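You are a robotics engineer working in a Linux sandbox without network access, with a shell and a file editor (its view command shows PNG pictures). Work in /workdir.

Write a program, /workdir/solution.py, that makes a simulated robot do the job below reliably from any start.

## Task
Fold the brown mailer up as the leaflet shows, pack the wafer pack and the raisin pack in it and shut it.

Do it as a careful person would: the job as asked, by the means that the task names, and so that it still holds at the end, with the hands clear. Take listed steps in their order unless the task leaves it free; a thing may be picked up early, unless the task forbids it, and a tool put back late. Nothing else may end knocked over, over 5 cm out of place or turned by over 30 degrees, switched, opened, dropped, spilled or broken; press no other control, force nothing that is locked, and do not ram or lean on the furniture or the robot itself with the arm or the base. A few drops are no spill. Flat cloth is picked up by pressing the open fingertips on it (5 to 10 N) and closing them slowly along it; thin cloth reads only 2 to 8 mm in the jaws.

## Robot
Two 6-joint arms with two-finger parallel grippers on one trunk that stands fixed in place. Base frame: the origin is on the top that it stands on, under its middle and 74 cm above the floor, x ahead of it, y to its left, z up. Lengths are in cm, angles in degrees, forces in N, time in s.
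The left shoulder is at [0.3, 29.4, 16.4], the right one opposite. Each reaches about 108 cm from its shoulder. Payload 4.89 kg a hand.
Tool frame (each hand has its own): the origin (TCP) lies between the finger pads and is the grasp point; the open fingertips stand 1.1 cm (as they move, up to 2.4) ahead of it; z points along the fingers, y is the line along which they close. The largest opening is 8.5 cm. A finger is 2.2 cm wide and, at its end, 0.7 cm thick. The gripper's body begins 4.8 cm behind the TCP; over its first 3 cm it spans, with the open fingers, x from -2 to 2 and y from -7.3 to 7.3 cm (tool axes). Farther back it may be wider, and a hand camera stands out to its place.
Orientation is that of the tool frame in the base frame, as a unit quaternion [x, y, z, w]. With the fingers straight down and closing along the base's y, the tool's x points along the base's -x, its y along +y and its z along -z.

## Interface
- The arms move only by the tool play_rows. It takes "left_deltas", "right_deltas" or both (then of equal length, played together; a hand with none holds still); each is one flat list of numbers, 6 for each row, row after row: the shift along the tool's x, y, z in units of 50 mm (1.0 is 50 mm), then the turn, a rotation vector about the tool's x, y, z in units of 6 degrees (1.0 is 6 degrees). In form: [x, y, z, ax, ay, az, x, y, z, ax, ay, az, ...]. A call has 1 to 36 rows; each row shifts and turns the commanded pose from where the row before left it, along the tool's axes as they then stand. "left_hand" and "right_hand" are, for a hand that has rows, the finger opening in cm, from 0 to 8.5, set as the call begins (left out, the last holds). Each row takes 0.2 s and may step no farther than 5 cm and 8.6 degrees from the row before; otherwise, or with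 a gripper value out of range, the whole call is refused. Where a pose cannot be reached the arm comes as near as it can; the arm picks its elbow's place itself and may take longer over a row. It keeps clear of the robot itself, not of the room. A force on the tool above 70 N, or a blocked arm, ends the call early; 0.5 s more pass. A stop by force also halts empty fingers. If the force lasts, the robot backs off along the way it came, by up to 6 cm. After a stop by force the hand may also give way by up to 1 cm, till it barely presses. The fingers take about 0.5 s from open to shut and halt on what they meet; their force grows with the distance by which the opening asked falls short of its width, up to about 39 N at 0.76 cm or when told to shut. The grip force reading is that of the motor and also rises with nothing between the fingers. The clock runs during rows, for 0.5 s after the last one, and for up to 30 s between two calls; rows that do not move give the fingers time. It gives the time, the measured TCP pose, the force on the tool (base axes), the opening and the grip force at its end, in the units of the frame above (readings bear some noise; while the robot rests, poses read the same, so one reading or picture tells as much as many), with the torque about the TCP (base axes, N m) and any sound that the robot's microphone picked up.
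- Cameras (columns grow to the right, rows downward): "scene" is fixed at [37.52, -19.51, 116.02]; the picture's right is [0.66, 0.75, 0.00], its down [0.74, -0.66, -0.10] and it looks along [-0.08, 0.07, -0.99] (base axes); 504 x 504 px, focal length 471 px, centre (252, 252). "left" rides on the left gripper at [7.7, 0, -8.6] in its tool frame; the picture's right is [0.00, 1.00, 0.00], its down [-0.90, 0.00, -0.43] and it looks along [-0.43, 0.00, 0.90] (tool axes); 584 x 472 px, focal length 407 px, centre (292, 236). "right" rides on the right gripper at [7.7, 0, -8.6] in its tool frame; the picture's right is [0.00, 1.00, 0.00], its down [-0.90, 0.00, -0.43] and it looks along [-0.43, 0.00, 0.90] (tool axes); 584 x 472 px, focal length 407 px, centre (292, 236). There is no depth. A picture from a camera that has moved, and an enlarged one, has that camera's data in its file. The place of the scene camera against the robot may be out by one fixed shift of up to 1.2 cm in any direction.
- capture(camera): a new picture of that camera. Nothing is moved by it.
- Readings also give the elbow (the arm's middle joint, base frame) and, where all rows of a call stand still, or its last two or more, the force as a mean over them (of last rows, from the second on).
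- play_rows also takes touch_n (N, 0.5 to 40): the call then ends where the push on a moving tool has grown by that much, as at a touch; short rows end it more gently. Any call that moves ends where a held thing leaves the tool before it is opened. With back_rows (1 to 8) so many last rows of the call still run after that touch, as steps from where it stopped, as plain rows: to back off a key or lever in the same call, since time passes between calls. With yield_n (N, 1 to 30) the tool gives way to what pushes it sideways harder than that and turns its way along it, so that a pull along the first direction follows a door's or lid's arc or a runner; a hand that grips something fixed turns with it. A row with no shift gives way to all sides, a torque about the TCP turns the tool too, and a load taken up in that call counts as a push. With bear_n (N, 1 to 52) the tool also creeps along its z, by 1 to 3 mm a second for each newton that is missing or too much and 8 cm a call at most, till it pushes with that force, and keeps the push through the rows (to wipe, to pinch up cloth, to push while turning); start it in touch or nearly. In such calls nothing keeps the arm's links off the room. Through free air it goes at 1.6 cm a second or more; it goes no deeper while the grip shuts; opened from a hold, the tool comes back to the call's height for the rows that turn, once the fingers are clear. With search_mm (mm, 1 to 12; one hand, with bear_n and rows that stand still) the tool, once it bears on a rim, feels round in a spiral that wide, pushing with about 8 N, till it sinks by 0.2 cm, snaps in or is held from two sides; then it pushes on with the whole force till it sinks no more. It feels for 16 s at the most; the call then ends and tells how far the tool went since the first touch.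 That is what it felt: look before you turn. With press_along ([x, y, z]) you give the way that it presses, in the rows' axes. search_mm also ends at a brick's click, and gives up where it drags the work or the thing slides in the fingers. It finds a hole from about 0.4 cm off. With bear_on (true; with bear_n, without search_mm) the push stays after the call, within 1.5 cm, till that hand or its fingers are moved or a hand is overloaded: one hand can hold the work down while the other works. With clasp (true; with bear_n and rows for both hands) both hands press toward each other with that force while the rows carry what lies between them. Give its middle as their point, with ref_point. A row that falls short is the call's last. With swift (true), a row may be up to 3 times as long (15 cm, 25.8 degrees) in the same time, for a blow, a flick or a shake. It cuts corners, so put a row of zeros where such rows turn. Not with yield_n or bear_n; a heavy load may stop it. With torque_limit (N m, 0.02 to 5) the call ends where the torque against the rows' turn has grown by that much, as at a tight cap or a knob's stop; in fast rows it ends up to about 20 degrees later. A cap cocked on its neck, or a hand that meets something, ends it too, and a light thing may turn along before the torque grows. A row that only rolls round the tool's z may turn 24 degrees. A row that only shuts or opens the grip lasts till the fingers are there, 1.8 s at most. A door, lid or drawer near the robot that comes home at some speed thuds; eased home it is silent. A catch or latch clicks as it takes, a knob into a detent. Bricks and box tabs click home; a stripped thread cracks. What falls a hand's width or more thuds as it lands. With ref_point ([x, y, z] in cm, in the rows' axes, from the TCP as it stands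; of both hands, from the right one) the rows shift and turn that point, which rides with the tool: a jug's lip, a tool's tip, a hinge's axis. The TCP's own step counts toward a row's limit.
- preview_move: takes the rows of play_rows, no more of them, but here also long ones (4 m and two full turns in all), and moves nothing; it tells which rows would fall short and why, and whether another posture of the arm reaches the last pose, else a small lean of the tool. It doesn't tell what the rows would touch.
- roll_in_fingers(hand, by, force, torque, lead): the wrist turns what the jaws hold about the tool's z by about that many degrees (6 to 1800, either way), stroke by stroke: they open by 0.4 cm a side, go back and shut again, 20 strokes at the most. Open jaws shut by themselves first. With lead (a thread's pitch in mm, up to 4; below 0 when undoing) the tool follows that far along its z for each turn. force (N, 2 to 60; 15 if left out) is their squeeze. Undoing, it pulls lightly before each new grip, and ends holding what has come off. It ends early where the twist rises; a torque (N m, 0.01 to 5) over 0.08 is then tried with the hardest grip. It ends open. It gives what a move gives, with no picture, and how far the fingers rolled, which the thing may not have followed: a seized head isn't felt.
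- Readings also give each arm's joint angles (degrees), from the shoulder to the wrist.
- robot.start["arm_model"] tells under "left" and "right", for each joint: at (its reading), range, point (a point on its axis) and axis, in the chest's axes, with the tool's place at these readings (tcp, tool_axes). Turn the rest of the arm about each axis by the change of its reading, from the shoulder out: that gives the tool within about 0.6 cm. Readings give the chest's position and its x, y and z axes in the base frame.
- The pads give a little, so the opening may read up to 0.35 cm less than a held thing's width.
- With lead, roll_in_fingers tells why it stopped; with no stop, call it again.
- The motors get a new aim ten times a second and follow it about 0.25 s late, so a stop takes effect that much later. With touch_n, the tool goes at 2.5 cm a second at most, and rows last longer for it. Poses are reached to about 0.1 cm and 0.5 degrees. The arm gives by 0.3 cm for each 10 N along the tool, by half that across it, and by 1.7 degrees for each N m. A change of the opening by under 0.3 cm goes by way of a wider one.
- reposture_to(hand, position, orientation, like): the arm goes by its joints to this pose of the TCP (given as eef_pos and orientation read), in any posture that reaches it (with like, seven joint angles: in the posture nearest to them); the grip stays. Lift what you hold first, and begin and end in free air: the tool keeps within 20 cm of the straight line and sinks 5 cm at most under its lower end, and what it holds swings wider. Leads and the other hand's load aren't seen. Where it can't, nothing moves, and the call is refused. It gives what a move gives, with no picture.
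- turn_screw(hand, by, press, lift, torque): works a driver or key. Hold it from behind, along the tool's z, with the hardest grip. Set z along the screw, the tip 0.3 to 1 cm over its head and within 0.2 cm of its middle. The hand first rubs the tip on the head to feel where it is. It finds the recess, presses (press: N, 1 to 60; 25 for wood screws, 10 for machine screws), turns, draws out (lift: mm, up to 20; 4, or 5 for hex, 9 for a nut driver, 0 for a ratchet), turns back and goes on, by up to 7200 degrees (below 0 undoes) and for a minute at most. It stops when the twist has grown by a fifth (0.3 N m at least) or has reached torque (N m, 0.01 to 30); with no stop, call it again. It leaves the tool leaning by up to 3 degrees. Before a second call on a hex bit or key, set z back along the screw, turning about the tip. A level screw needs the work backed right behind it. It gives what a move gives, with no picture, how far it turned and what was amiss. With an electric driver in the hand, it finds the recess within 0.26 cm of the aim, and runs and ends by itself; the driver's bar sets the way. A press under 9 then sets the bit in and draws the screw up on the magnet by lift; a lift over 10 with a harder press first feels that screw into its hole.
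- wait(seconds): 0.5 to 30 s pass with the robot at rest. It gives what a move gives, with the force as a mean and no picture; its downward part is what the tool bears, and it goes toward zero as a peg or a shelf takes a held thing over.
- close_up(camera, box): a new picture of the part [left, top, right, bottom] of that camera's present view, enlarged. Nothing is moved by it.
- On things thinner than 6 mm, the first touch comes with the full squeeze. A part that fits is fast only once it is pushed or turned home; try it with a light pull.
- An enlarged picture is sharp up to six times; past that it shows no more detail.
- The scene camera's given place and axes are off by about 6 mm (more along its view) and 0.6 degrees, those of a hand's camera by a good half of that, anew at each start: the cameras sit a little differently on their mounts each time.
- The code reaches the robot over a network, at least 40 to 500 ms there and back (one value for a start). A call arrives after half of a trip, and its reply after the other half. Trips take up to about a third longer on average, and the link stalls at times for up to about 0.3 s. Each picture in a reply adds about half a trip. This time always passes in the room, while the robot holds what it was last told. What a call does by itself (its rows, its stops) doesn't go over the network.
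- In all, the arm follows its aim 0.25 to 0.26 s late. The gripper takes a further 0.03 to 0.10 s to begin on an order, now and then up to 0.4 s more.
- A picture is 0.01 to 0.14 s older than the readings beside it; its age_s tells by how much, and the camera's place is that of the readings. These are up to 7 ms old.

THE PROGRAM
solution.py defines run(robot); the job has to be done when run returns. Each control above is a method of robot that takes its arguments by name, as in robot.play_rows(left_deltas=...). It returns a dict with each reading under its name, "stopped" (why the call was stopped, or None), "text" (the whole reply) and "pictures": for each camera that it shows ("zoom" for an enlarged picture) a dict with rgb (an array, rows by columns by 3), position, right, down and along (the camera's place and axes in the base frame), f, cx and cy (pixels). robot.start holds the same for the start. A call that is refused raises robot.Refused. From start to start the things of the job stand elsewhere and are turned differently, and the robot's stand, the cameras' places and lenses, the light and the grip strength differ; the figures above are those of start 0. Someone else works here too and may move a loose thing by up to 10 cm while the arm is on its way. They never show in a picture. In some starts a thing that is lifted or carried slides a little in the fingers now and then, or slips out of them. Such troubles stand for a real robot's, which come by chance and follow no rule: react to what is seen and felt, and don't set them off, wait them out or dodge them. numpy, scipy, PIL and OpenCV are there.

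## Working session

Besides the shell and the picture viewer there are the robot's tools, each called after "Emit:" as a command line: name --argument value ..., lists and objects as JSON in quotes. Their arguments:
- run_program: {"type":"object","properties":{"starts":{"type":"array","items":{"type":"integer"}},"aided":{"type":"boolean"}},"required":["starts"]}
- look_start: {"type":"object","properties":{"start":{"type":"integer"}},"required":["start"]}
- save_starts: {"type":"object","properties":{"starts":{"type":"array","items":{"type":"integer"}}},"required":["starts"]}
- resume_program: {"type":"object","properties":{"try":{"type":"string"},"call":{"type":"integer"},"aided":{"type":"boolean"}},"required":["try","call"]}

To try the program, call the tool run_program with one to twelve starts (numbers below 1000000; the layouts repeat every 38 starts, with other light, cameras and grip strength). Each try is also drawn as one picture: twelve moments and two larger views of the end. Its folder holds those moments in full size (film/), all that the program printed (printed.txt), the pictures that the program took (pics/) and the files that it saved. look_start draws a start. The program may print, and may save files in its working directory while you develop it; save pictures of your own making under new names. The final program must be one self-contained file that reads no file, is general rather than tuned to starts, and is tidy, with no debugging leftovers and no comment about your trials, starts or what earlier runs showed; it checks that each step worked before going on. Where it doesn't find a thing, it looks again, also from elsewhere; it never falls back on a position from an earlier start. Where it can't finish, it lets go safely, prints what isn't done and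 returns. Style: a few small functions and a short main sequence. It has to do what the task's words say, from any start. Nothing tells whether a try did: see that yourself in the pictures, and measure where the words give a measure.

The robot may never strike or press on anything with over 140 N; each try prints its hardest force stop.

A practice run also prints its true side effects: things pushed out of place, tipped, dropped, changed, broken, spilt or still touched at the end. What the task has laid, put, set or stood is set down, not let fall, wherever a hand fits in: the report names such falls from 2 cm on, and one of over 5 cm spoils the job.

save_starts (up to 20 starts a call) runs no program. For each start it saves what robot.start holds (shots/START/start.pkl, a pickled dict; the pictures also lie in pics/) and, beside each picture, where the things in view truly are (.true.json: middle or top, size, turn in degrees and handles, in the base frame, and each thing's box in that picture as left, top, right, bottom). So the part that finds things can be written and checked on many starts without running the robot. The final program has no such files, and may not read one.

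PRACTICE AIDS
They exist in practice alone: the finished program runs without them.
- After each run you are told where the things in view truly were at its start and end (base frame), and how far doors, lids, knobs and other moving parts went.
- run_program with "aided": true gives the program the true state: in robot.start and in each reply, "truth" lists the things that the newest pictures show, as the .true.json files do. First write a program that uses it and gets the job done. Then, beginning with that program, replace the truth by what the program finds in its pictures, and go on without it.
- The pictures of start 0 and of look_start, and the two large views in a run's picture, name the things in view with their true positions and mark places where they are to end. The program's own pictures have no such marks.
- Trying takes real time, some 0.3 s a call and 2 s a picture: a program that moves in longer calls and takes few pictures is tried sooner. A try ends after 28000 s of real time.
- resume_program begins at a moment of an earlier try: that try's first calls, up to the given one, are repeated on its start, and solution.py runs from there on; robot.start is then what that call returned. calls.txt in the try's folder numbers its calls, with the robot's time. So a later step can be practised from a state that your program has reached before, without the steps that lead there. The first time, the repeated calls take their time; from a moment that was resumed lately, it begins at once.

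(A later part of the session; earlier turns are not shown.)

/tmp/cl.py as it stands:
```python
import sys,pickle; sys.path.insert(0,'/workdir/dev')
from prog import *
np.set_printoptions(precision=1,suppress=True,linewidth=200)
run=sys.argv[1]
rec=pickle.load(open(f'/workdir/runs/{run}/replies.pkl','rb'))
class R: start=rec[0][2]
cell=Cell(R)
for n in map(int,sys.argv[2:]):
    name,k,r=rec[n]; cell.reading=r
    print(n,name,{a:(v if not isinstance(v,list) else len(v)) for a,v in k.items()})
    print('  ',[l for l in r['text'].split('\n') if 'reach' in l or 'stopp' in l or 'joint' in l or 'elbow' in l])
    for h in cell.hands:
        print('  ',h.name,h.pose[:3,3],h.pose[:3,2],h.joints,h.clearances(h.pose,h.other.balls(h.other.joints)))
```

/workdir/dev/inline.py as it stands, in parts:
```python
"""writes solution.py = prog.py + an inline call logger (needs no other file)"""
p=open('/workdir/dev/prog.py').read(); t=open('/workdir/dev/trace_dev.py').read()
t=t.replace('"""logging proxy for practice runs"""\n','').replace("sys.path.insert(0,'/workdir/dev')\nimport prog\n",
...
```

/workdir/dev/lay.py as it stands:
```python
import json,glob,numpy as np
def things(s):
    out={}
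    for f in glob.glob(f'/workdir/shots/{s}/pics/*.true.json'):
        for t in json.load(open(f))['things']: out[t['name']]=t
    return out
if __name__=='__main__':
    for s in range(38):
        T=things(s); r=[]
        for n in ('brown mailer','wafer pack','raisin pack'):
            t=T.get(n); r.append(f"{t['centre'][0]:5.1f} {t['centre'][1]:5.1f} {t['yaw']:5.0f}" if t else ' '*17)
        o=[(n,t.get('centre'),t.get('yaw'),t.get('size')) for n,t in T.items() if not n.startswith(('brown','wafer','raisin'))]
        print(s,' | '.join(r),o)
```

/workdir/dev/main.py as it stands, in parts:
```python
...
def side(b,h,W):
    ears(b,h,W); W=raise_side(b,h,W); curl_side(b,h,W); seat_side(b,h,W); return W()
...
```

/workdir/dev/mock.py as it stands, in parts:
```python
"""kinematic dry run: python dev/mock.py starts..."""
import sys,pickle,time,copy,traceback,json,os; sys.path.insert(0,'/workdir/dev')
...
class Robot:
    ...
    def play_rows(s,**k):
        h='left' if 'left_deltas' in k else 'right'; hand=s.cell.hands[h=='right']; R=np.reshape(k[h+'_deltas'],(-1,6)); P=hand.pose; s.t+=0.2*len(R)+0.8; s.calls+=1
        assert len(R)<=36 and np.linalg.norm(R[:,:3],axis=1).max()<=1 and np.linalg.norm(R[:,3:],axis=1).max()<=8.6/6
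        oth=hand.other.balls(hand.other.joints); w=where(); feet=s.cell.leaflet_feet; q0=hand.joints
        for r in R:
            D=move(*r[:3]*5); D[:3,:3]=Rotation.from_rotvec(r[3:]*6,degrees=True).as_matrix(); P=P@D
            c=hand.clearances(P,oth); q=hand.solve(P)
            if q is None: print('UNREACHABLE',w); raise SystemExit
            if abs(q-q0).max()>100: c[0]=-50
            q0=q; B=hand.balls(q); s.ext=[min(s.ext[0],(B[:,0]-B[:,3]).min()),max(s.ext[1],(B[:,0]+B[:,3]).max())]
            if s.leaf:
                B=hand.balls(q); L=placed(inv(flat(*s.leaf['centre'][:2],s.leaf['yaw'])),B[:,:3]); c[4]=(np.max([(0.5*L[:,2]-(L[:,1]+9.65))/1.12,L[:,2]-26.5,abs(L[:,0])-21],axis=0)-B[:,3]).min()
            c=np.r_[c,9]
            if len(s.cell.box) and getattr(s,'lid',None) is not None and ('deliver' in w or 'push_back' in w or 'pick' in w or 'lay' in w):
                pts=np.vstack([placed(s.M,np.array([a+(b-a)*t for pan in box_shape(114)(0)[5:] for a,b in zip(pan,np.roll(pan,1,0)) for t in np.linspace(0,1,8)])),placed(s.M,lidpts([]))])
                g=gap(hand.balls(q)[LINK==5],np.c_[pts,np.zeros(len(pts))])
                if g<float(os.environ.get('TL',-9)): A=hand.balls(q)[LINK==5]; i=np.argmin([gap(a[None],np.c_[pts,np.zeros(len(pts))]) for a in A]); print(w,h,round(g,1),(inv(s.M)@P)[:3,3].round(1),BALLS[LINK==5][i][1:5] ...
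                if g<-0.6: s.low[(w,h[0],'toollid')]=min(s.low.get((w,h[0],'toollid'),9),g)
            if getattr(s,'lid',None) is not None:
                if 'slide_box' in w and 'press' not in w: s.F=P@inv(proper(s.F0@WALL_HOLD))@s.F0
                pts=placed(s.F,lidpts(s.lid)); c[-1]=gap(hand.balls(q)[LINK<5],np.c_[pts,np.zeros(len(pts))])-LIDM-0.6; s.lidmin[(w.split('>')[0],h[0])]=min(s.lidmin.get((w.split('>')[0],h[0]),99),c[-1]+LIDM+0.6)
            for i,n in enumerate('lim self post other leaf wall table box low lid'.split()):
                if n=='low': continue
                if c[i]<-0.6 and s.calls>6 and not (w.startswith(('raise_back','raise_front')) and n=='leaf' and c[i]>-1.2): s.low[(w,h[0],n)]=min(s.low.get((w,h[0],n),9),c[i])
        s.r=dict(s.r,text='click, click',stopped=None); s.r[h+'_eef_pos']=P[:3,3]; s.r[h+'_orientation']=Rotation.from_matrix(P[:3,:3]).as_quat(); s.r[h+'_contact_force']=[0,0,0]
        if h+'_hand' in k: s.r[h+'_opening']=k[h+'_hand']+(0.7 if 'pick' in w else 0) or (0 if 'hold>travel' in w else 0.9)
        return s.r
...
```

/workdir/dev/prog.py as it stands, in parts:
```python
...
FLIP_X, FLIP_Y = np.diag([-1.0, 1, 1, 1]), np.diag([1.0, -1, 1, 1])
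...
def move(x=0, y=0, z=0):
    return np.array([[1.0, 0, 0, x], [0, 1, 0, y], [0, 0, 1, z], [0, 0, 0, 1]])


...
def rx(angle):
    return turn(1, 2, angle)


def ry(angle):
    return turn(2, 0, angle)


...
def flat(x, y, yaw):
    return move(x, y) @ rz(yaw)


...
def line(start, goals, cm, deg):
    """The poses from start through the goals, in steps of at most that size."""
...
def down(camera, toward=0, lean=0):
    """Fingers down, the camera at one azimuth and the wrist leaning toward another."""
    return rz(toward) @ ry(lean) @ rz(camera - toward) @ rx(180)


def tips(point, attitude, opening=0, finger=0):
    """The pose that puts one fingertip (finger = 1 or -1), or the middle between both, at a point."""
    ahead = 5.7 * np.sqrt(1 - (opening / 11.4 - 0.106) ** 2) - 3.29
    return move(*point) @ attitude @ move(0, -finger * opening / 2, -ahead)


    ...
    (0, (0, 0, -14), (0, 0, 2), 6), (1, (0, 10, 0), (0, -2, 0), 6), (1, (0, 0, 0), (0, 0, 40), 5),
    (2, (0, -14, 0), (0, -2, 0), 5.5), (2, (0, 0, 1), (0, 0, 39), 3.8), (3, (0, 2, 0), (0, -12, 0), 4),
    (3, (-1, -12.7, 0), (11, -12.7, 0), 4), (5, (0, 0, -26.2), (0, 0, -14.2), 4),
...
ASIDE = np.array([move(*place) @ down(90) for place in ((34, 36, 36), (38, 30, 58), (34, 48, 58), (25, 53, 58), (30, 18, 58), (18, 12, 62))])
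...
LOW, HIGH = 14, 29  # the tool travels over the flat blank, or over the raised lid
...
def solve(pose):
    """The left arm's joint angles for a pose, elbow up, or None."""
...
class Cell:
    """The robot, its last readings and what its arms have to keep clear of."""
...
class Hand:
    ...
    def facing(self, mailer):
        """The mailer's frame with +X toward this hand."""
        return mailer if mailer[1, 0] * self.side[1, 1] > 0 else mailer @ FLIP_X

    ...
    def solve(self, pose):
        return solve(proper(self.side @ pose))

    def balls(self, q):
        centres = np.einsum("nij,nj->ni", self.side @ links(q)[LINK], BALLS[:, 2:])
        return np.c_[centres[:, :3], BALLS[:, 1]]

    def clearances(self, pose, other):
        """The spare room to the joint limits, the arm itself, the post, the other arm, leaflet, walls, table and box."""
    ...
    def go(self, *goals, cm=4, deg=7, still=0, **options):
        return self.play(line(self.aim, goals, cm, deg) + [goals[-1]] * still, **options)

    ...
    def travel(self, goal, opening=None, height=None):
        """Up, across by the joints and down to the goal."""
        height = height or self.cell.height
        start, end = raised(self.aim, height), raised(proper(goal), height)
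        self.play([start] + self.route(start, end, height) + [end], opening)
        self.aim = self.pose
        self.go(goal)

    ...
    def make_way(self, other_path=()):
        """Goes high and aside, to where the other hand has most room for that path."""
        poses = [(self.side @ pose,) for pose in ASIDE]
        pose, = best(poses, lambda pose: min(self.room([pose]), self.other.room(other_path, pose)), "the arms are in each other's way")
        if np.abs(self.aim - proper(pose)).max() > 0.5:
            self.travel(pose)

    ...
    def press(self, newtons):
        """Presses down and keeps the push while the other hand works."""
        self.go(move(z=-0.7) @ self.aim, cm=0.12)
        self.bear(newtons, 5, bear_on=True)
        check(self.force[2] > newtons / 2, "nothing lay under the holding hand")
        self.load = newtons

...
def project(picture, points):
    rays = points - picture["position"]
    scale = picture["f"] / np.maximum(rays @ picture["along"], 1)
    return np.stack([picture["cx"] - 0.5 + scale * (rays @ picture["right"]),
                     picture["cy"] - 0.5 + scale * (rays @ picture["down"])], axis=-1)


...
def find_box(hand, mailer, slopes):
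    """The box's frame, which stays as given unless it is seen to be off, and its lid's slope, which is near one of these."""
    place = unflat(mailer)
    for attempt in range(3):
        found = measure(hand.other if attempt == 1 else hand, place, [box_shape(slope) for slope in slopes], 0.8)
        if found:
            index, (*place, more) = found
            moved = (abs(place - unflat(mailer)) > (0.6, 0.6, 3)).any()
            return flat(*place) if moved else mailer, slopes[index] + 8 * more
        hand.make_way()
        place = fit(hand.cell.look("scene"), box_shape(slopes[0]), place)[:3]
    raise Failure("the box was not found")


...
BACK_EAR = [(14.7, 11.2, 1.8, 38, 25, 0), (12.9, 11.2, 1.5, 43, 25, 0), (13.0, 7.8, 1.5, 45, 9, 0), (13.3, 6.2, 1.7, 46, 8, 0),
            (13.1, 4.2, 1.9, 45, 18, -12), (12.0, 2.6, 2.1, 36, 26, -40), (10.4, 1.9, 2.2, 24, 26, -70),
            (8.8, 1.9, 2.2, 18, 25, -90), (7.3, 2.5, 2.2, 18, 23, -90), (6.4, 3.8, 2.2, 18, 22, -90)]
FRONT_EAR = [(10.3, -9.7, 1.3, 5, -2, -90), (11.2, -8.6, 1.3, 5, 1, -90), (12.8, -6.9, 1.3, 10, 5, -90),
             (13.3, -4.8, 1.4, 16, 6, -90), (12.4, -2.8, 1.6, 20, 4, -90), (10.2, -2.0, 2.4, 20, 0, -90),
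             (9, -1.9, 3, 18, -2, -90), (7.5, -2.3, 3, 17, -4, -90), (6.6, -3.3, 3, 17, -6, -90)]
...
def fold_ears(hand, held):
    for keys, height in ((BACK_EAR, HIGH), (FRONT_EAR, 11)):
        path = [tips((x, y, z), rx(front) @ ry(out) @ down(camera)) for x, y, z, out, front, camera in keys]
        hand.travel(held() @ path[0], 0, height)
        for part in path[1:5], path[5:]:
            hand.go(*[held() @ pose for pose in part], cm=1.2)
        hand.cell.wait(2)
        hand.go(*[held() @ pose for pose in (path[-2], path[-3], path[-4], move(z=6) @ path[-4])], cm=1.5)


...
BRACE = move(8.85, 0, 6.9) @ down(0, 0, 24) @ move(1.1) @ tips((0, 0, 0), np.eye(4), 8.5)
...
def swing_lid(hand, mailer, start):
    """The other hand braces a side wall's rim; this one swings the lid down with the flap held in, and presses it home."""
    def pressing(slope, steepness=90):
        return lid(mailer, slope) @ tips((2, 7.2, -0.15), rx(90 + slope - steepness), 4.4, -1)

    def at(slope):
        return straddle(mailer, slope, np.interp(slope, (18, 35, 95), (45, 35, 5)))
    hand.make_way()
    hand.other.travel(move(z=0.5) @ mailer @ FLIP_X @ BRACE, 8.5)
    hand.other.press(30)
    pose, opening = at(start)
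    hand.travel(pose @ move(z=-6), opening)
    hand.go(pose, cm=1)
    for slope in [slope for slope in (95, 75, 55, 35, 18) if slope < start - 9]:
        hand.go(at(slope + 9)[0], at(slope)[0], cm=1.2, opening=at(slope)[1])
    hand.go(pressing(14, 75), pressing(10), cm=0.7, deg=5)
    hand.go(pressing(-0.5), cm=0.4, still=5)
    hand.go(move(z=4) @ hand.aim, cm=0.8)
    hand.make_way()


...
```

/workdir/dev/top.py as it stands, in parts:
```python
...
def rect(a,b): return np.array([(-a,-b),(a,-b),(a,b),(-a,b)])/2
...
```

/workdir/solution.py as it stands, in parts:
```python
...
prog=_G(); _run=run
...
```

```bash
cd /workdir; ls runs/097_start207/pics | grep png | tr '\n' ' '; cat /tmp/edge.py | head -60; python - <<'E'
import pickle,numpy as np
np.set_printoptions(precision=2,suppress=True,linewidth=200)
rec=pickle.load(open('/workdir/runs/097_start207/replies.pkl','rb'))
for n,(name,k,r) in enumerate(rec):
    if name in('capture','start'):
        for c,p in r['pictures'].items():
            if c!='scene': print(n,c,p['position'],p['along'])
E
```

```text
000_left.png 000_right.png 000_scene.png 006_scene.png 007_left.png 008_right.png 014_left.png 018_left.png 019_scene.png 020_scene.png 027_right.png 028_scene.png 029_scene.png 036_left.png 043_right.png 072_left.png 076_left.png 082_scene.png 083_left.png 084_right.png 087_right.png 093_right.png 097_right.png 098_scene.png 107_scene.png 135_left.png 139_left.png 140_scene.png 145_scene.png 171_left.png 175_left.png 409_scene.png 412_left.png 417_left.png 427_left.png 434_scene.png 439_right.png 444_right.png 456_scene.png 461_left.png 471_left.png 476_right.png 479_right.png import sys,pickle; sys.path.insert(0,'/workdir/dev')
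from prog import *
ims=[]
for n in map(int,sys.argv[1:]):
    p=pickle.load(open(f'/workdir/shots/{n}/start.pkl','rb'))['pictures']['scene']
    S=2.4
    ys=np.arange(80,-80,-1/S); xs=np.arange(-15,65,1/S)
    G=np.stack([*np.meshgrid(xs,-ys,indexing='ij'),np.zeros((len(xs),len(ys)))],-1)
    im=cv2.remap(p['rgb'],project(p,G).astype(np.float32),None,cv2.INTER_LINEAR)
    im=np.clip((im.astype(float)-60)*1.5,0,255).astype(np.uint8).copy()
    for x in (30,40,50): cv2.line(im,(0,int((x+15)*S)),(im.shape[1],int((x+15)*S)),(255,0,0),1)
    for y in (-40,0,40): cv2.line(im,(int((y+80)*S),0),(int((y+80)*S),12),(0,0,255),1)
    cv2.putText(im,str(n),(3,20),0,0.7,(255,255,0),2); ims.append(im)
rows=[np.hstack(ims[i:i+4]) for i in range(0,len(ims),4)]
cv2.imwrite('/tmp/edge.png',np.vstack(rows)[...,::-1])
0 right [ 31.7  -46.64  37.8 ] [ 0.43 -0.   -0.9 ]
0 left [30.77 -6.09 39.83] [ 0.43 -0.   -0.9 ]
6 left [30.02 32.64 36.56] [ 0.   -0.43 -0.9 ]
7 right [ 30.05 -32.57  36.46] [ 0.    0.43 -0.9 ]
12 left [19.77 -9.45 40.13] [-0.23 -0.44 -0.87]
15 left [ 27.17 -20.66  40.09] [-0.4   0.03 -0.92]
22 right [ 30.05 -34.17  41.58] [ 0.   -0.43 -0.9 ]
29 left [-0.67 27.91 41.55] [ 0.43 -0.   -0.9 ]
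34 right [ 5.22 11.69 23.76] [ 0.17  0.07 -0.98]
56 left [20.15 -9.64 40.16] [-0.23 -0.43 -0.87]
59 left [ 27.6  -20.74  40.01] [-0.41  0.02 -0.91]
65 left [30.09 32.59 36.61] [ 0.   -0.43 -0.9 ]
66 right [ 29.96 -32.6   36.47] [ 0.    0.43 -0.9 ]
69 right [ 18.01 -14.64  53.55] [-0.    0.43 -0.9 ]
74 right [ 11.1  -17.41  41.55] [ 0.    0.43 -0.9 ]
77 right [21.95 12.   40.14] [-0.24 -0.43 -0.87]
109 left [24.89 -0.5  40.18] [-0.23 -0.43 -0.87]
112 left [ 14.14 -14.79  44.17] [-0.   0.1 -1. ]
142 left [16.37 -3.04 41.61] [-0.   -0.43 -0.9 ]
145 left [ 16.46 -17.31  44.1 ] [-0.   0.1 -1. ]
365 left [-0.62 27.91 41.53] [ 0.43 -0.   -0.9 ]
370 left [32.07 43.17 23.68] [-0.06  0.04 -1.  ]
380 left [24.71 -1.26 23.36] [-0.03  0.06 -1.  ]
391 right [ 30.08 -34.1   41.52] [-0.   -0.43 -0.9 ]
396 right [ 27.33 -50.27  23.73] [ 0.17  0.06 -0.98]
412 left [ 25.13 -19.33  21.9 ] [ 0.13 -0.41 -0.9 ]
422 left [32.19  0.82 20.51] [-0.4  -0.19 -0.9 ]
427 right [ 16.95 -20.7   41.42] [ 0.    0.43 -0.9 ]
430 right [16.96  8.65 41.5 ] [-0.   -0.43 -0.9 ]
```

```bash
cd /workdir; cat > /tmp/rect.py <<'E'
import sys,pickle; sys.path.insert(0,'/workdir/dev')
from prog import *
ims=[]
for n in map(int,sys.argv[1:]):
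    p=pickle.load(open(f'/workdir/shots/{n}/start.pkl','rb'))['pictures']['scene']
    S=1.9
    ys=np.arange(-110,110,1/S); xs=np.arange(-70,90,1/S)
    G=np.stack([*np.meshgrid(xs,ys,indexing='ij'),np.zeros((len(xs),len(ys)))],-1)
    im=cv2.remap(p['rgb'],project(p,G).astype(np.float32),None,cv2.INTER_LINEAR)
    im=np.clip((im.astype(float)-30)*1.4,0,255).astype(np.uint8).copy()
    for y in (-80,-60,0,60,80):
        for x in range(0,im.shape[0],24): cv2.line(im,(int((y+110)*S),x),(int((y+110)*S),x+5),(255,0,0),1)
    for x in (-60,0,60): cv2.line(im,(0,int((x+70)*S)),(12,int((x+70)*S)),(0,0,255),2)
    cv2.putText(im,str(n),(3,20),0,0.7,(255,255,0),2); ims.append(im)
while len(ims)%3: ims.append(ims[0]*0)
rows=[np.hstack(ims[i:i+3]) for i in range(0,len(ims),3)]
cv2.imwrite('/tmp/rect.png',np.vstack(rows)[...,::-1])
E
python /tmp/rect.py 3 8 17 18 27 33 35 36 37 12 13 15; ls shots | tr '\n' ' '
```

```text
0 1 10 11 12 13 14 15 16 17 18 19 2 20 21 22 23 24 25 26 27 28 29 3 30 31 32 33 34 35 36 37 4 5 6 7 8 9 
```

View /tmp/rect.png

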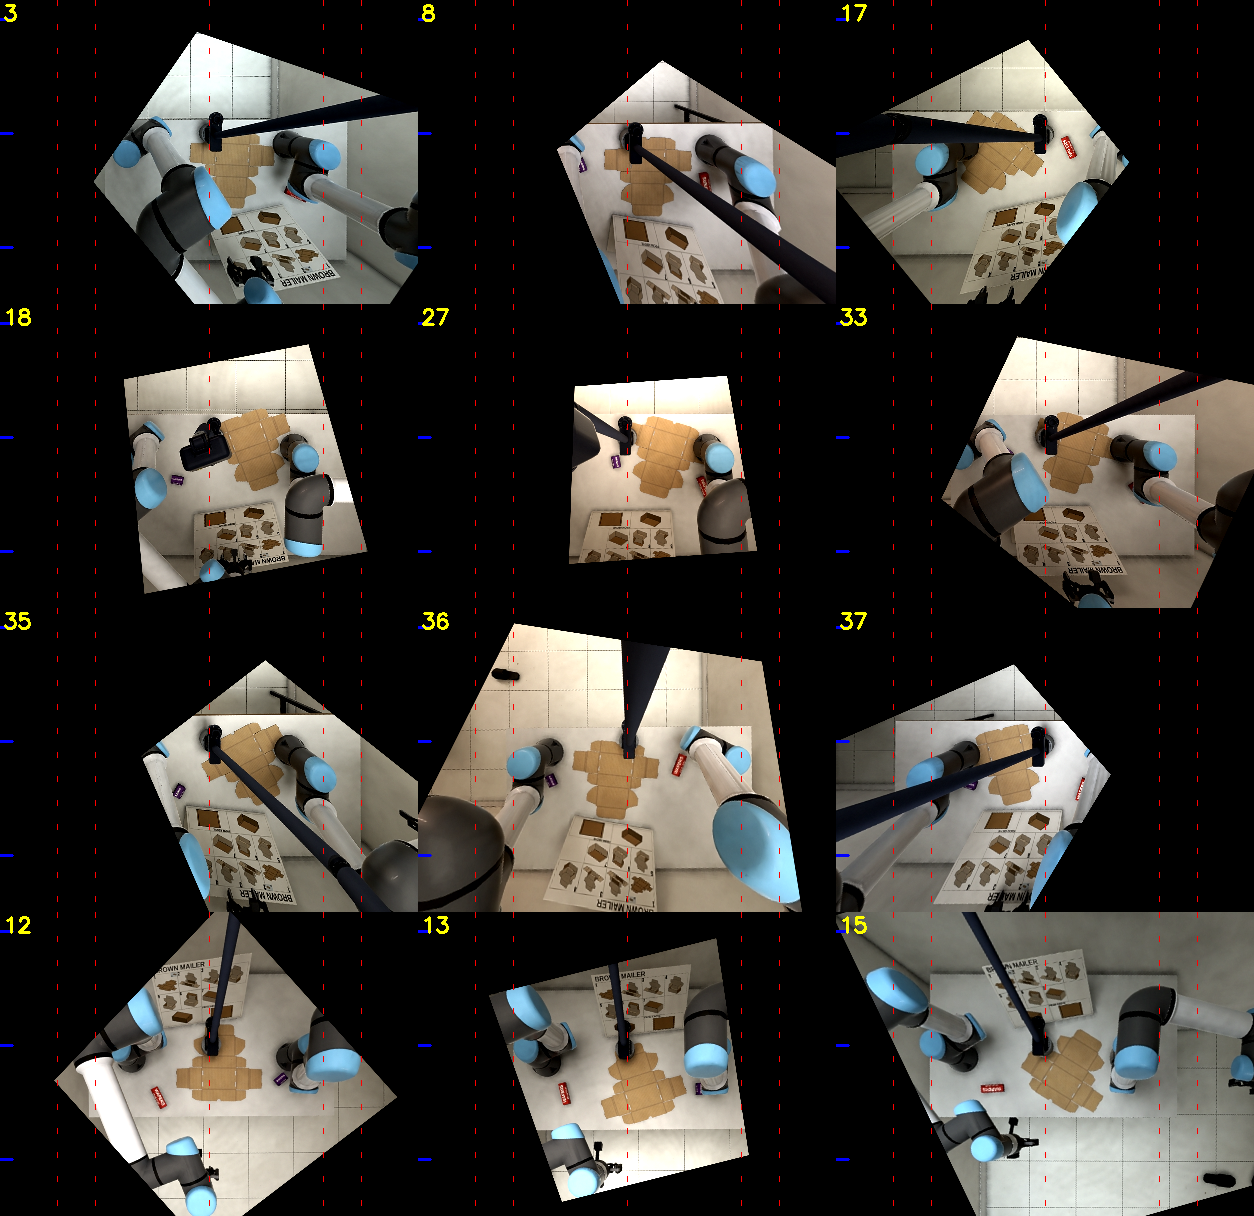

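```bash
cd /workdir; cat > /tmp/rect2.py <<'E'
import sys,pickle; sys.path.insert(0,'/workdir/dev')
from prog import *
ims=[]
for n,sg in ((3,1),(33,1),(36,1),(35,1),(12,-1),(15,-1)):
  p=pickle.load(open(f'/workdir/shots/{n}/start.pkl','rb'))['pictures']['scene']
  row=[]
  for z in (0,-74):
    S=4
    ys=np.arange(50,105,1/S)*sg; xs=np.arange(-60,20,1/S) if sg>0 else np.arange(10,90,1/S)
    G=np.stack([*np.meshgrid(xs,ys,indexing='ij'),np.full((len(xs),len(ys)),float(z))],-1)
    im=cv2.remap(p['rgb'],project(p,G).astype(np.float32),None,cv2.INTER_CUBIC)
    im=np.clip((im.astype(float)-30)*1.4,0,255).astype(np.uint8).copy()
    for y in range(50,105,10):
        for x in range(0,im.shape[0],30): cv2.line(im,(int((y-50)*S),x),(int((y-50)*S),x+4),(255,0,0),1)
        cv2.putText(im,str(y),(int((y-50)*S),315),0,0.4,(255,0,0),1)
    cv2.putText(im,f'{n} z{z}',(3,20),0,0.7,(0,0,255),2); row.append(im)
  ims.append(np.hstack(row))
rows=[np.hstack(ims[i:i+3]) for i in range(0,len(ims),3)]
cv2.imwrite('/tmp/rect.png',np.vstack(rows)[...,::-1])
E
python /tmp/rect2.py
```

```text
(no output)
```

View /tmp/rect.png

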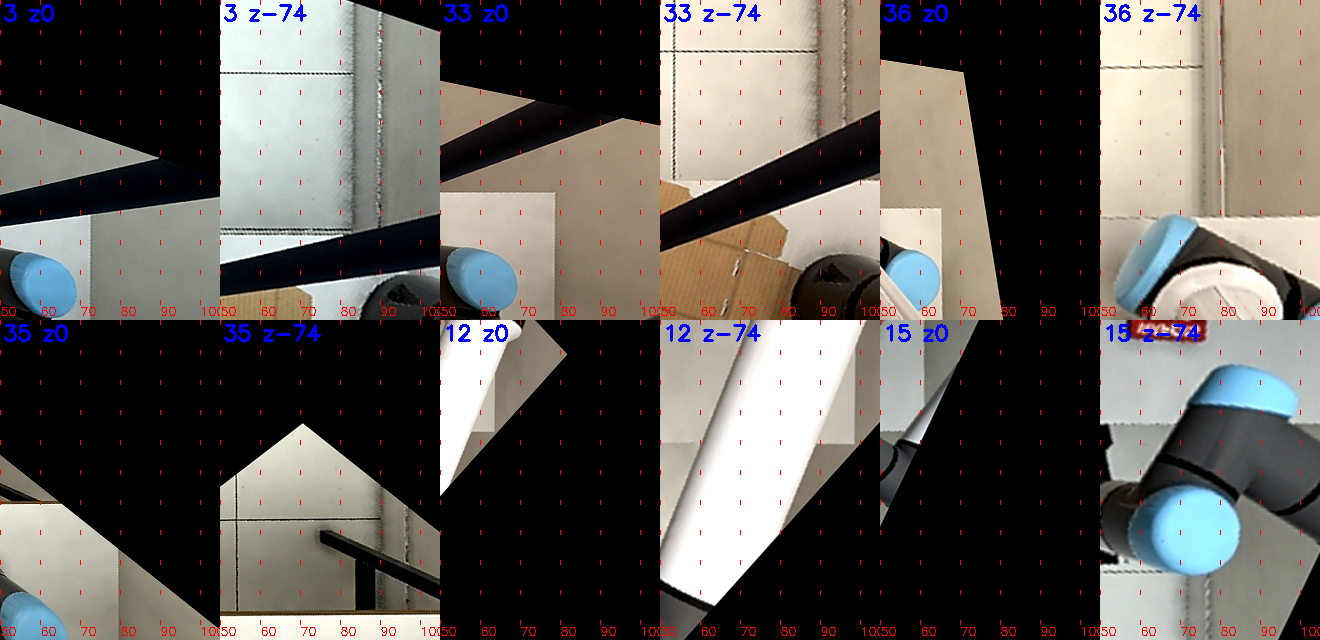

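```bash
cd /workdir; python - <<'E'
s=open('dev/prog.py').read()
s=s.replace("(2, (0, -14, 0), (0, -2, 0), 5.5)","(2, (0, -14, 0), (0, 1.7, 0), 5.8)")
open('dev/prog.py','w').write(s)
m=open('dev/mock.py').read()
m=m.replace("if c[i]<-0.6 and s.calls>6","if c[i]<(float(os.environ.get('WM',-0.6)) if n=='wall' else -0.6) and s.calls>6")
open('dev/mock.py','w').write(m)
E
python /tmp/cl.py 097_start207 433 188 | grep "left \["; cat dev/allmock.sh; WM=2.5 python dev/mock.py 17 37 5
```

```text
   left [23.1  8.9 29.8] [ 0.2 -0.3 -0.9] [ 37.8 -31.9 126.4 113.   84.6 -29.3] [35.6 17.2 13.8 27.7 20.2 -0.4 42.1 98.  97. ]
   left [ 9.4 -1.8 28.7] [-0.3 -0.6 -0.7] [ 43.1 -27.5 133.3 121.   47.8 -30.7] [28.7 14.2  1.7 15.3 21.8  0.1 36.1 98.  97. ]
cd /workdir; n=$#; h=$(( (n+1)/2 ))
(timeout 560 python dev/mock.py ${@:1:$h} > /tmp/m1.txt 2>&1 & timeout 560 python dev/mock.py ${@:$h+1} > /tmp/m2.txt 2>&1; wait); cat /tmp/m1.txt /tmp/m2.txt | sed 's/raise_back_wall>overbend:l:other=-2.0//'
17 FAIL a pose is out of the left arm's reach @run>shut>sw>swing_lid>travel>route>chk x-30..52 768s 291 calls cpu 17 wP:l30 rP:r42 nudge DRAGr(-5,15)@-0/90 DRAGr(-1,6)@3/72 wB:l30 rB:r8 | drag_blank>make_way>travel:l:other=-1.7 hold>press>bear:l:leaf=-0.7 raise_back_wall>overbend:r:other=-2.0 hold>travel:r:lid=-1.8 hold>press:r:lid=-1.8 hold>press>bear:r:lid=-1.8 fold_ears>travel:l:wall=0.4 fold_ears:l:post=-0.9 take_over>rest>travel:r:lid=-1.8 slide_box:l:lid=-2.0 slide_box>press:l:lid=-1.3 slide_box>press>bear:l:lid=-1.3 fold_ears>travel:r:leaf=-0.9 fold_ears:r:leaf=-0.7 take_over>back_off:l:self=-0.8
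37 FAIL a pose is out of the left arm's reach @run>shut>sw>swing_lid>travel>route>chk x-30..52 762s 292 calls cpu 14 DRAGr(-5,15)@0/90 wP:l15 rP:r42 DRAGr(-1,6)@3/72 wB:l30 rH:r15 rB:l0 | drag_blank>make_way>travel:l:other=-1.7 hold>press>bear:l:leaf=-1.2 raise_back_wall>overbend:r:other=-2.0 hold>travel:r:lid=-1.8 hold>press:r:lid=-1.8 hold>press>bear:r:lid=-1.8 fold_ears>travel:l:wall=0.4 fold_ears:l:post=-0.9 take_over>rest>travel:r:lid=-1.8 slide_box:l:lid=-2.0 slide_box>press:l:lid=-1.3 slide_box>press>bear:l:lid=-1.3 take_over>back_off:l:self=-0.8
5 ok x-27..69 754s 296 calls cpu 8 DRAGl(-1,5)@3/54 wP:r15 rP:l42 wB:r30 rH:l15 rB:r0 | raise_back_wall>travel:l:wall=1.1 raise_back_wall:l:wall=1.5 raise_back_wall>back_off>grip:l:wall=1.5 raise_back_wall>back_off:l:wall=1.1 raise_back_wall>overbend:l:other=-2.0 fold_ears>travel:r:wall=2.3 shut>swing_lid>travel:r:wall=-1.1 shut>swing_lid>travel:l:wall=1.5 measure>make_way>travel:r:wall=-1.1
```

```bash
cd /workdir; cat > /tmp/w.py <<'E'
import sys,pickle; sys.path.insert(0,'/workdir/dev')
from prog import *
np.set_printoptions(precision=1,suppress=True,linewidth=200)
class R: start=pickle.load(open('/workdir/shots/17/start.pkl','rb'))
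cell=Cell(R); L,Rr=cell.hands; cell.walls=np.array([[-99,-95],[60.5,62]]); cell.leaflet_feet=[34.5]
oth=Rr.balls(Rr.solve(Rr.side@ASIDE[0]))
M=L.facing(flat(21.5,-4,115))
for d in ((0,0,0),(0,0,4),(0,0,7),(0,0,12),(0,0,20),(3,-4,10),(3,-4,20),(3,-7,10),(3,-7,20),(6,-5,10),(6,-5,20),(0,-7,20),(8,0,20)):
    P=M@move(*d)@BRACE; print('brace',d,P[:3,3],L.clearances(P,oth))
M=L.facing(flat(20.2,-17.5,91.5))
for k in [(14.7,11.2,z,38,25,0) for z in (1.8,8,14,20,29)]+[(17,7,29,38,25,0),(18,5,29,38,25,0),(18,5,16,38,25,0),(14.7,7,29,38,25,0),(19,11.2,29,38,25,0)]+BACK_EAR:
    x,y,z,out,front,camera=k
    P=M@tips((x,y,z),rx(front)@ry(out)@down(camera)); print('ear',k,P[:3,3],L.clearances(P,oth))
E
python /tmp/w.py
```

```text
brace (0, 0, 0) [17.1  5.3  7.4] [ 7.8  2.7  4.7 20.1 17.2  9.7 18.2 98.  97. ]
brace (0, 0, 4) [17.1  5.3 11.4] [11.2  4.7  6.1 20.  19.   4.8 22.2 98.  97. ]
brace (0, 0, 7) [17.1  5.3 14.4] [14.2  6.5  7.3 20.2 20.3  2.1 25.2 98.  97. ]
brace (0, 0, 12) [17.1  5.3 19.4] [19.8  9.6  7.3 20.5 22.5 -0.9 30.2 98.  97. ]
brace (0, 0, 20) [17.1  5.3 27.4] [30.  14.8  7.3 22.2 26.1 -3.2 38.2 98.  97. ]
brace (3, -4, 10) [19.5  9.7 17.4] [14.2  6.5 11.6 25.2 19.5 -0.7 28.6 98.  97. ]
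brace (3, -4, 20) [19.5  9.7 27.4] [27.7 12.6 11.6 26.8 24.  -2.5 38.6 98.  97. ]
brace (3, -7, 10) [22.2 11.  17.4] [14.5  6.7 14.6 26.8 17.1  1.5 28.8 98.  97. ]
brace (3, -7, 20) [22.2 11.  27.4] [28.  12.7 14.6 28.7 21.6  0.1 38.8 98.  97. ]
brace (6, -5, 10) [19.1 12.9 17.4] [12.   4.3 13.3 28.2 19.9 -0.9 28.8 98.  97. ]
brace (6, -5, 20) [19.1 12.9 27.4] [26.2 10.  13.3 29.6 24.3 -1.6 38.8 98.  97. ]
brace (0, -7, 20) [23.5  8.3 27.4] [30.  14.8 14.3 26.6 20.4  0.5 38.7 98.  97. ]
brace (8, 0, 20) [13.8 12.6 27.4] [25.1  8.7  9.6 28.3 29.1 -7.4 38.4 98.  97. ]
ear (14.7, 11.2, 1.8, 38, 25, 0) [ 9.4 -1.6  3.5] [ 6.9  2.3 -1.4 15.8 17.6 22.  10.9 98.  97. ]
ear (14.7, 11.2, 8, 38, 25, 0) [ 9.4 -1.6  9.7] [ 9.3  3.6  0.5 13.6 20.4 12.9 17.1 98.  97. ]
ear (14.7, 11.2, 14, 38, 25, 0) [ 9.4 -1.6 15.7] [13.9  6.3  1.6 12.7 23.1  6.4 23.1 98.  97. ]
ear (14.7, 11.2, 20, 38, 25, 0) [ 9.4 -1.6 21.7] [20.   9.7  1.6 13.3 25.7  2.4 29.1 98.  97. ]
ear (14.7, 11.2, 29, 38, 25, 0) [ 9.4 -1.6 30.7] [31.  15.2  1.7 14.5 29.7 -0.5 38.1 98.  97. ]
ear (17, 7, 29, 38, 25, 0) [13.5  0.8 30.7] [32.5 15.2  6.3 18.2 26.7  1.5 39.8 98.  97. ]
ear (18, 5, 29, 38, 25, 0) [15.5  1.8 30.7] [33.5 15.   8.6 19.9 24.9  2.7 40.5 98.  97. ]
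ear (18, 5, 16, 38, 25, 0) [15.5  1.8 17.7] [17.4  8.4  8.4 16.6 19.1  5.7 27.5 98.  97. ]
ear (14.7, 7, 29, 38, 25, 0) [13.6 -1.5 30.7] [33.5 16.3  5.7 16.1 26.6  2.  39.1 98.  97. ]
ear (19, 11.2, 29, 38, 25, 0) [ 9.3  2.7 30.7] [29.2 12.2  3.7 18.6 30.5 -1.7 39.4 98.  97. ]
ear (14.7, 11.2, 1.8, 38, 25, 0) [ 9.4 -1.6  3.5] [ 6.9  2.3 -1.4 15.8 17.6 22.  10.9 98.  97. ]
ear (12.9, 11.2, 1.5, 43, 25, 0) [ 9.4 -3.3  3.1] [ 7.1  2.6 -1.8 14.6 16.4 26.4  8.  98.  97. ]
ear (13.0, 7.8, 1.5, 45, 9, 0) [12.3 -3.   3.2] [ 6.3  2.2 -0.5 14.8 16.8 27.5  7.2 98.  97. ]
ear (13.3, 6.2, 1.7, 46, 8, 0) [13.8 -2.7  3.3] [ 5.9  2.   1.  15.2 15.7 26.6  7.1 98.  97. ]
ear (13.1, 4.2, 1.9, 45, 18, -12) [16.1 -2.8  3.5] [ 8.6  3.5  4.2 15.3 13.  23.5  8.8 98.  97. ]
ear (12.0, 2.6, 2.1, 36, 26, -40) [18.1 -4.2  3.8] [18.2  8.8  7.4 14.5 10.  20.5 13.2 98.  97. ]
ear (10.4, 1.9, 2.2, 24, 26, -70) [19.  -6.2  4.2] [29.4 14.5 10.1 11.8  7.  21.  17.  98.  97. ]
ear (8.8, 1.9, 2.2, 18, 25, -90) [19.  -8.   4.2] [35.9 17.3 11.6  8.5  6.6 22.4 18.1 98.  97. ]
ear (7.3, 2.5, 2.2, 18, 23, -90) [18.4 -9.5  4.3] [37.1 17.8 11.1  6.8  7.5 23.3 18.5 98.  97. ]
ear (6.4, 3.8, 2.2, 18, 22, -90) [ 17.1 -10.4   4.3] [37.3 17.9 10.   5.3  8.8 23.9 18.3 98.  97. ]
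```

```bash
cd /workdir; python - <<'E'
s=open('dev/prog.py').read()
old='''    for keys, height in ((BACK_EAR, HIGH), (FRONT_EAR, 11)):
        path = [tips((x, y, z), rx(front) @ ry(out) @ down(camera)) for x, y, z, out, front, camera in keys]
        hand.travel(held() @ path[0], 0, height)
'''
new='''    for keys, entry, height in ((BACK_EAR, move(1.5, -6.5, 25), HIGH), (FRONT_EAR, move(z=2), 11)):
        path = [tips((x, y, z), rx(front) @ ry(out) @ down(camera)) for x, y, z, out, front, camera in keys]
        hand.travel(held() @ entry @ path[0], 0, height)
        hand.go(held() @ path[0])
'''
assert old in s; s=s.replace(old,new)
old='''    hand.make_way()
    hand.other.travel(move(z=0.5) @ mailer @ FLIP_X @ BRACE, 8.5)
    hand.other.press(30)
'''
new='''    approach = [mailer @ FLIP_X @ move(0, y, z) @ BRACE for y, z in ((-10, 21), (-7, 10), (0, 3), (0, 0.5))]
    hand.make_way()
    hand.other.travel(approach[0], 8.5)
    hand.other.go(*approach)
    hand.other.press(30)
'''
assert old in s; s=s.replace(old,new)
old='''    hand.go(move(z=4) @ hand.aim, cm=0.8)
    hand.make_way()
'''
new=old+'''    hand.other.go(*approach[::-1])
'''
assert old in s; s=s.replace(old,new)
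open('dev/prog.py','w').write(s)
E
WM=2.5 python dev/mock.py 17 5 | sed 's/ /\n/g' | grep -v "lid=" | tr '\n' ' '; WM=0.3 bash dev/allmock.sh $(seq 0 37) | sed -E 's/[^ ]*:lid=[^ ]*//g' | cut -c1-420
```

```text
17 ok x-30..52 831s 322 calls cpu 18 wP:l30 rP:r42 nudge DRAGr(-5,15)@-0/90 DRAGr(-1,6)@3/72 wB:l30 rB:r8 | drag_blank>make_way>travel:l:other=-1.7 hold>press>bear:l:leaf=-0.7 raise_back_wall>overbend:r:other=-2.0 fold_ears:l:post=-0.9 fold_ears:r:leaf=-0.9 take_over>back_off:l:self=-0.8 shut>swing_lid:l:wall=2.2 5 ok x-27..69 760s 302 calls cpu 11 DRAGl(-1,5)@3/54 wP:r15 rP:l42 wB:r30 rH:l15 rB:r0 | raise_back_wall>travel:l:wall=1.1 raise_back_wall:l:wall=1.5 raise_back_wall>back_off>grip:l:wall=1.5 raise_back_wall>back_off:l:wall=1.1 raise_back_wall>overbend:l:other=-2.0 shut>swing_lid>travel:l:wall=1.5 0 ok x-29..61 740s 290 calls cpu 12 DRAGl(-1,2)@6/54 rP:l30 wB:r30 rH:l15 rB:r0 | 
1 ok x-29..65 739s 292 calls cpu 10 DRAGl(-1,6)@3/54 wP:r55 rP:r42 wB:r30 rB:l8 | 
2 ok x-29..65 779s 308 calls cpu 11 DRAGl(-1,6)@3/54 wP:l42 rP:r30 wB:r15 rH:l15 rB:r0 | 
3 ok x-30..52 812s 309 calls cpu 20 nudge DRAGl(-5,15)@-0/90 DRAGl(-1,6)@3/72 rP:r42 wB:l30 rB:r8 | drag_blank>make_way>travel:r:other=-1.7 raise_back_wall>overbend:r:other=-2.0    fold_ears:l:post=-0.9     take_over>back_off:l:self=-0.8
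4 ok x-27..62 760s 302 calls cpu 14 DRAGl(-1,6)@3/54 rP:l30 wH:r30t38 wB:r15 rH:l15 rB:r0 | 
5 ok x-27..69 760s 302 calls cpu 12 DRAGl(-1,5)@3/54 wP:r15 rP:l42 wB:r30 rH:l15 rB:r0 | 
6 ok x-29..58 770s 306 calls cpu 12 DRAGl(-1,-0)@6/54 wP:r30 rP:r30 wB:r30 rH:l15 rB:r0 | 
7 ok x-27..68 752s 302 calls cpu 10 DRAGl(-1,6)@3/54 wP:r30 rP:l15 wB:r30 rH:l15 rB:r0 | 
8 ok x-30..63 880s 340 calls cpu 17 wP:r15 rP:l30 nudge DRAGl(-5,15)@0/90 DRAGl(-1,6)@3/72 wB:l30 rH:r15 rB:l0 | drag_blank>make_way>travel:r:other=-1.7 raise_back_wall>overbend:r:other=-2.0    fold_ears:l:post=-0.9     take_over>back_off:l:self=-0.8
9 ok x-29..58 762s 302 calls cpu 8 DRAGl(-1,6)@3/54 wP:r42 rP:l30 wB:r30 rH:l15 rB:r0 | 
10 ok x-29..62 765s 306 calls cpu 9 DRAGl(-1,6)@3/54 wP:r30 rP:r15 wB:r30 rH:l15 rB:r0 | 
11 ok x-27..58 759s 298 calls cpu 10 DRAGl(-1,6)@3/54 rP:r30 wB:l12 rH:l15 rB:r0 |  move_pack>deliver>carry:l:box=-0.7
12 ok x-29..60 759s 302 calls cpu 12 DRAGl(-1,2)@6/54 wP:r15 rP:l42 wB:r30 rH:l15 rB:r0 | 
13 ok x-27..63 769s 306 calls cpu 8 DRAGl(-1,6)@3/54 wP:r30 rP:r30 wB:r30 rH:l15 rB:r0 | 
14 ok x-29..68 739s 290 calls cpu 7 DRAGl(-1,-0)@6/54 wP:l30 rP:l15 wB:r15 rB:l8 | 
15 ok x-29..58 731s 288 calls cpu 8 DRAGl(-1,-0)@6/54 wP:r15 rP:l42 wB:r30 rB:l8 | 
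16 ok x-29..71 736s 288 calls cpu 9 DRAGl(-1,6)@3/54 wP:r30 rP:l42t20 wB:r30 rB:l8 | 
17 ok x-30..52 831s 322 calls cpu 14 wP:l30 rP:r42 nudge DRAGr(-5,15)@-0/90 DRAGr(-1,6)@3/72 wB:l30 rB:r8 | drag_blank>make_way>travel:l:other=-1.7 hold>press>bear:l:leaf=-0.7 raise_back_wall>overbend:r:other=-2.0    fold_ears:l:post=-0.9     fold_ears:r:leaf=-0.9 take_over>back_off:l:self=-0.8
18 ok x-30..53 794s 309 calls cpu 11 DRAGl(-5,15)@0/90 rP:r15 DRAGl(-1,6)@3/72 wB:l30 rH:r15 rB:l0 | drag_blank>hold>travel:r:other=-1.1 drag_blank>make_way>travel:r:other=-1.7 raise_back_wall>overbend:r:other=-2.0    fold_ears:l:post=-0.9     take_over>back_off:l:self=-0.8
19 ok x-27..68 752s 302 calls cpu 14 DRAGl(-1,6)@3/54 wP:r42 rP:l15 wB:r30 rH:l15 rB:r0 | 
20 ok x-29..71 753s 302 calls cpu 11 DRAGl(-1,6)@3/54 wP:r15 rP:l15 wB:r30 rH:l15 rB:r0 | 
21 ok x-29..61 729s 288 calls cpu 11 DRAGl(-1,6)@6/54 wP:r55t-20 rP:l30 wB:r15 rB:l8 | 
22 ok x-29..58 698s 274 calls cpu 10 DRAGr(-1,5)@3/54 rP:l30 wB:r0 rB:l8 | 
23 ok x-32..63 723s 281 calls cpu 22 DRAGl(-1,-0)@6/54 rP:r30 wB:r30 rB:l8 | 
24 ok x-27..60 771s 306 calls cpu 12 DRAGl(-1,6)@6/54 wP:r42 rP:r30 wB:r30 rH:l15 rB:r0 | 
25 ok x-27..67 756s 302 calls cpu 11 DRAGl(-1,6)@3/54 wP:r55t20 rP:l15 wB:r30 rH:l15 rB:r0 | 
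26 ok x-27..61 727s 288 calls cpu 9 DRAGl(-1,6)@3/54 wP:r15 rP:l42 wB:r15 rB:l8 | 
27 ok x-30..53 824s 321 calls cpu 14 DRAGl(-5,15)@0/90 wP:l30 rP:r15 DRAGl(-1,6)@3/72 wB:l30 rH:r15 rB:l0 | drag_blank>make_way>travel:r:other=-1.7 raise_back_wall>overbend:r:other=-2.0    fold_ears:l:post=-0.9     take_over>back_off:l:self=-0.8
28 ok x-29..60 759s 302 calls cpu 9 DRAGl(-1,6)@3/54 wP:r42 rP:l30 wB:r30 rH:l15 rB:r0 | 
29 ok x-27..63 766s 304 calls cpu 9 DRAGl(-1,5)@3/54 wP:l30 rP:l42 wB:r15 rH:l15 rB:r0 | 
30 ok x-29..58 731s 288 calls cpu 9 DRAGl(-1,2)@6/54 wP:r30 rP:l42 wB:r30 rB:l8 | 
31 ok x-27..73 771s 306 calls cpu 11 DRAGl(-1,-0)@6/54 wP:r15 rP:r30 wB:r30 rH:l15 rB:r0 | 
32 ok x-29..67 767s 302 calls cpu 9 DRAGl(-4,-0)@6/54 rP:l55 wH:r30 wB:r15 rH:l15 rB:r0 | 
33 ok x-30..52 803s 309 calls cpu 11 DRAGl(-5,15)@0/90 rP:r30 DRAGl(-1,6)@3/72 wB:l30 rH:r15 rB:l0 | drag_blank>make_way>travel:r:other=-1.7 raise_back_wall>overbend:r:other=-2.0    fold_ears:l:post=-0.9     take_over>back_off:l:self=-0.8
34 ok x-29..57 766s 304 calls cpu 11 DRAGr(-1,2)@6/54 rP:l15 wH:r30t38 wB:l15 rH:l15 rB:r0 | 
35 ok x-30..53 795s 309 calls cpu 13 DRAGl(-5,15)@0/90 rP:r15 DRAGl(-1,6)@3/72 wB:l30 rH:r15 rB:l0 | drag_blank>make_way>travel:r:other=-1.7 hold>press>bear:l:leaf=-0.8 raise_back_wall>overbend:r:other=-2.0    fold_ears:l:post=-0.9     take_over>back_off:l:self=-0.8
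36 ok x-30..63 869s 338 calls cpu 14 wP:r30 rP:l30 nudge DRAGr(-5,15)@0/90 DRAGr(-1,6)@3/54 wB:l30 rH:r15 rB:l0 | drag_blank>make_way>travel:l:other=-1.7 raise_back_wall>overbend:r:other=-2.0    fold_ears:l:post=-0.9     take_over>back_off:l:self=-0.8
37 ok x-30..52 825s 323 calls cpu 12 DRAGr(-5,15)@0/90 wP:l15 rP:r42 DRAGr(-1,6)@3/72 wB:l30 rH:r15 rB:l0 | drag_blank>make_way>travel:l:other=-1.7 hold>press>bear:l:leaf=-1.2 raise_back_wall>overbend:r:other=-2.0    fold_ears:l:post=-0.9     take_over>back_off:l:self=-0.8
```

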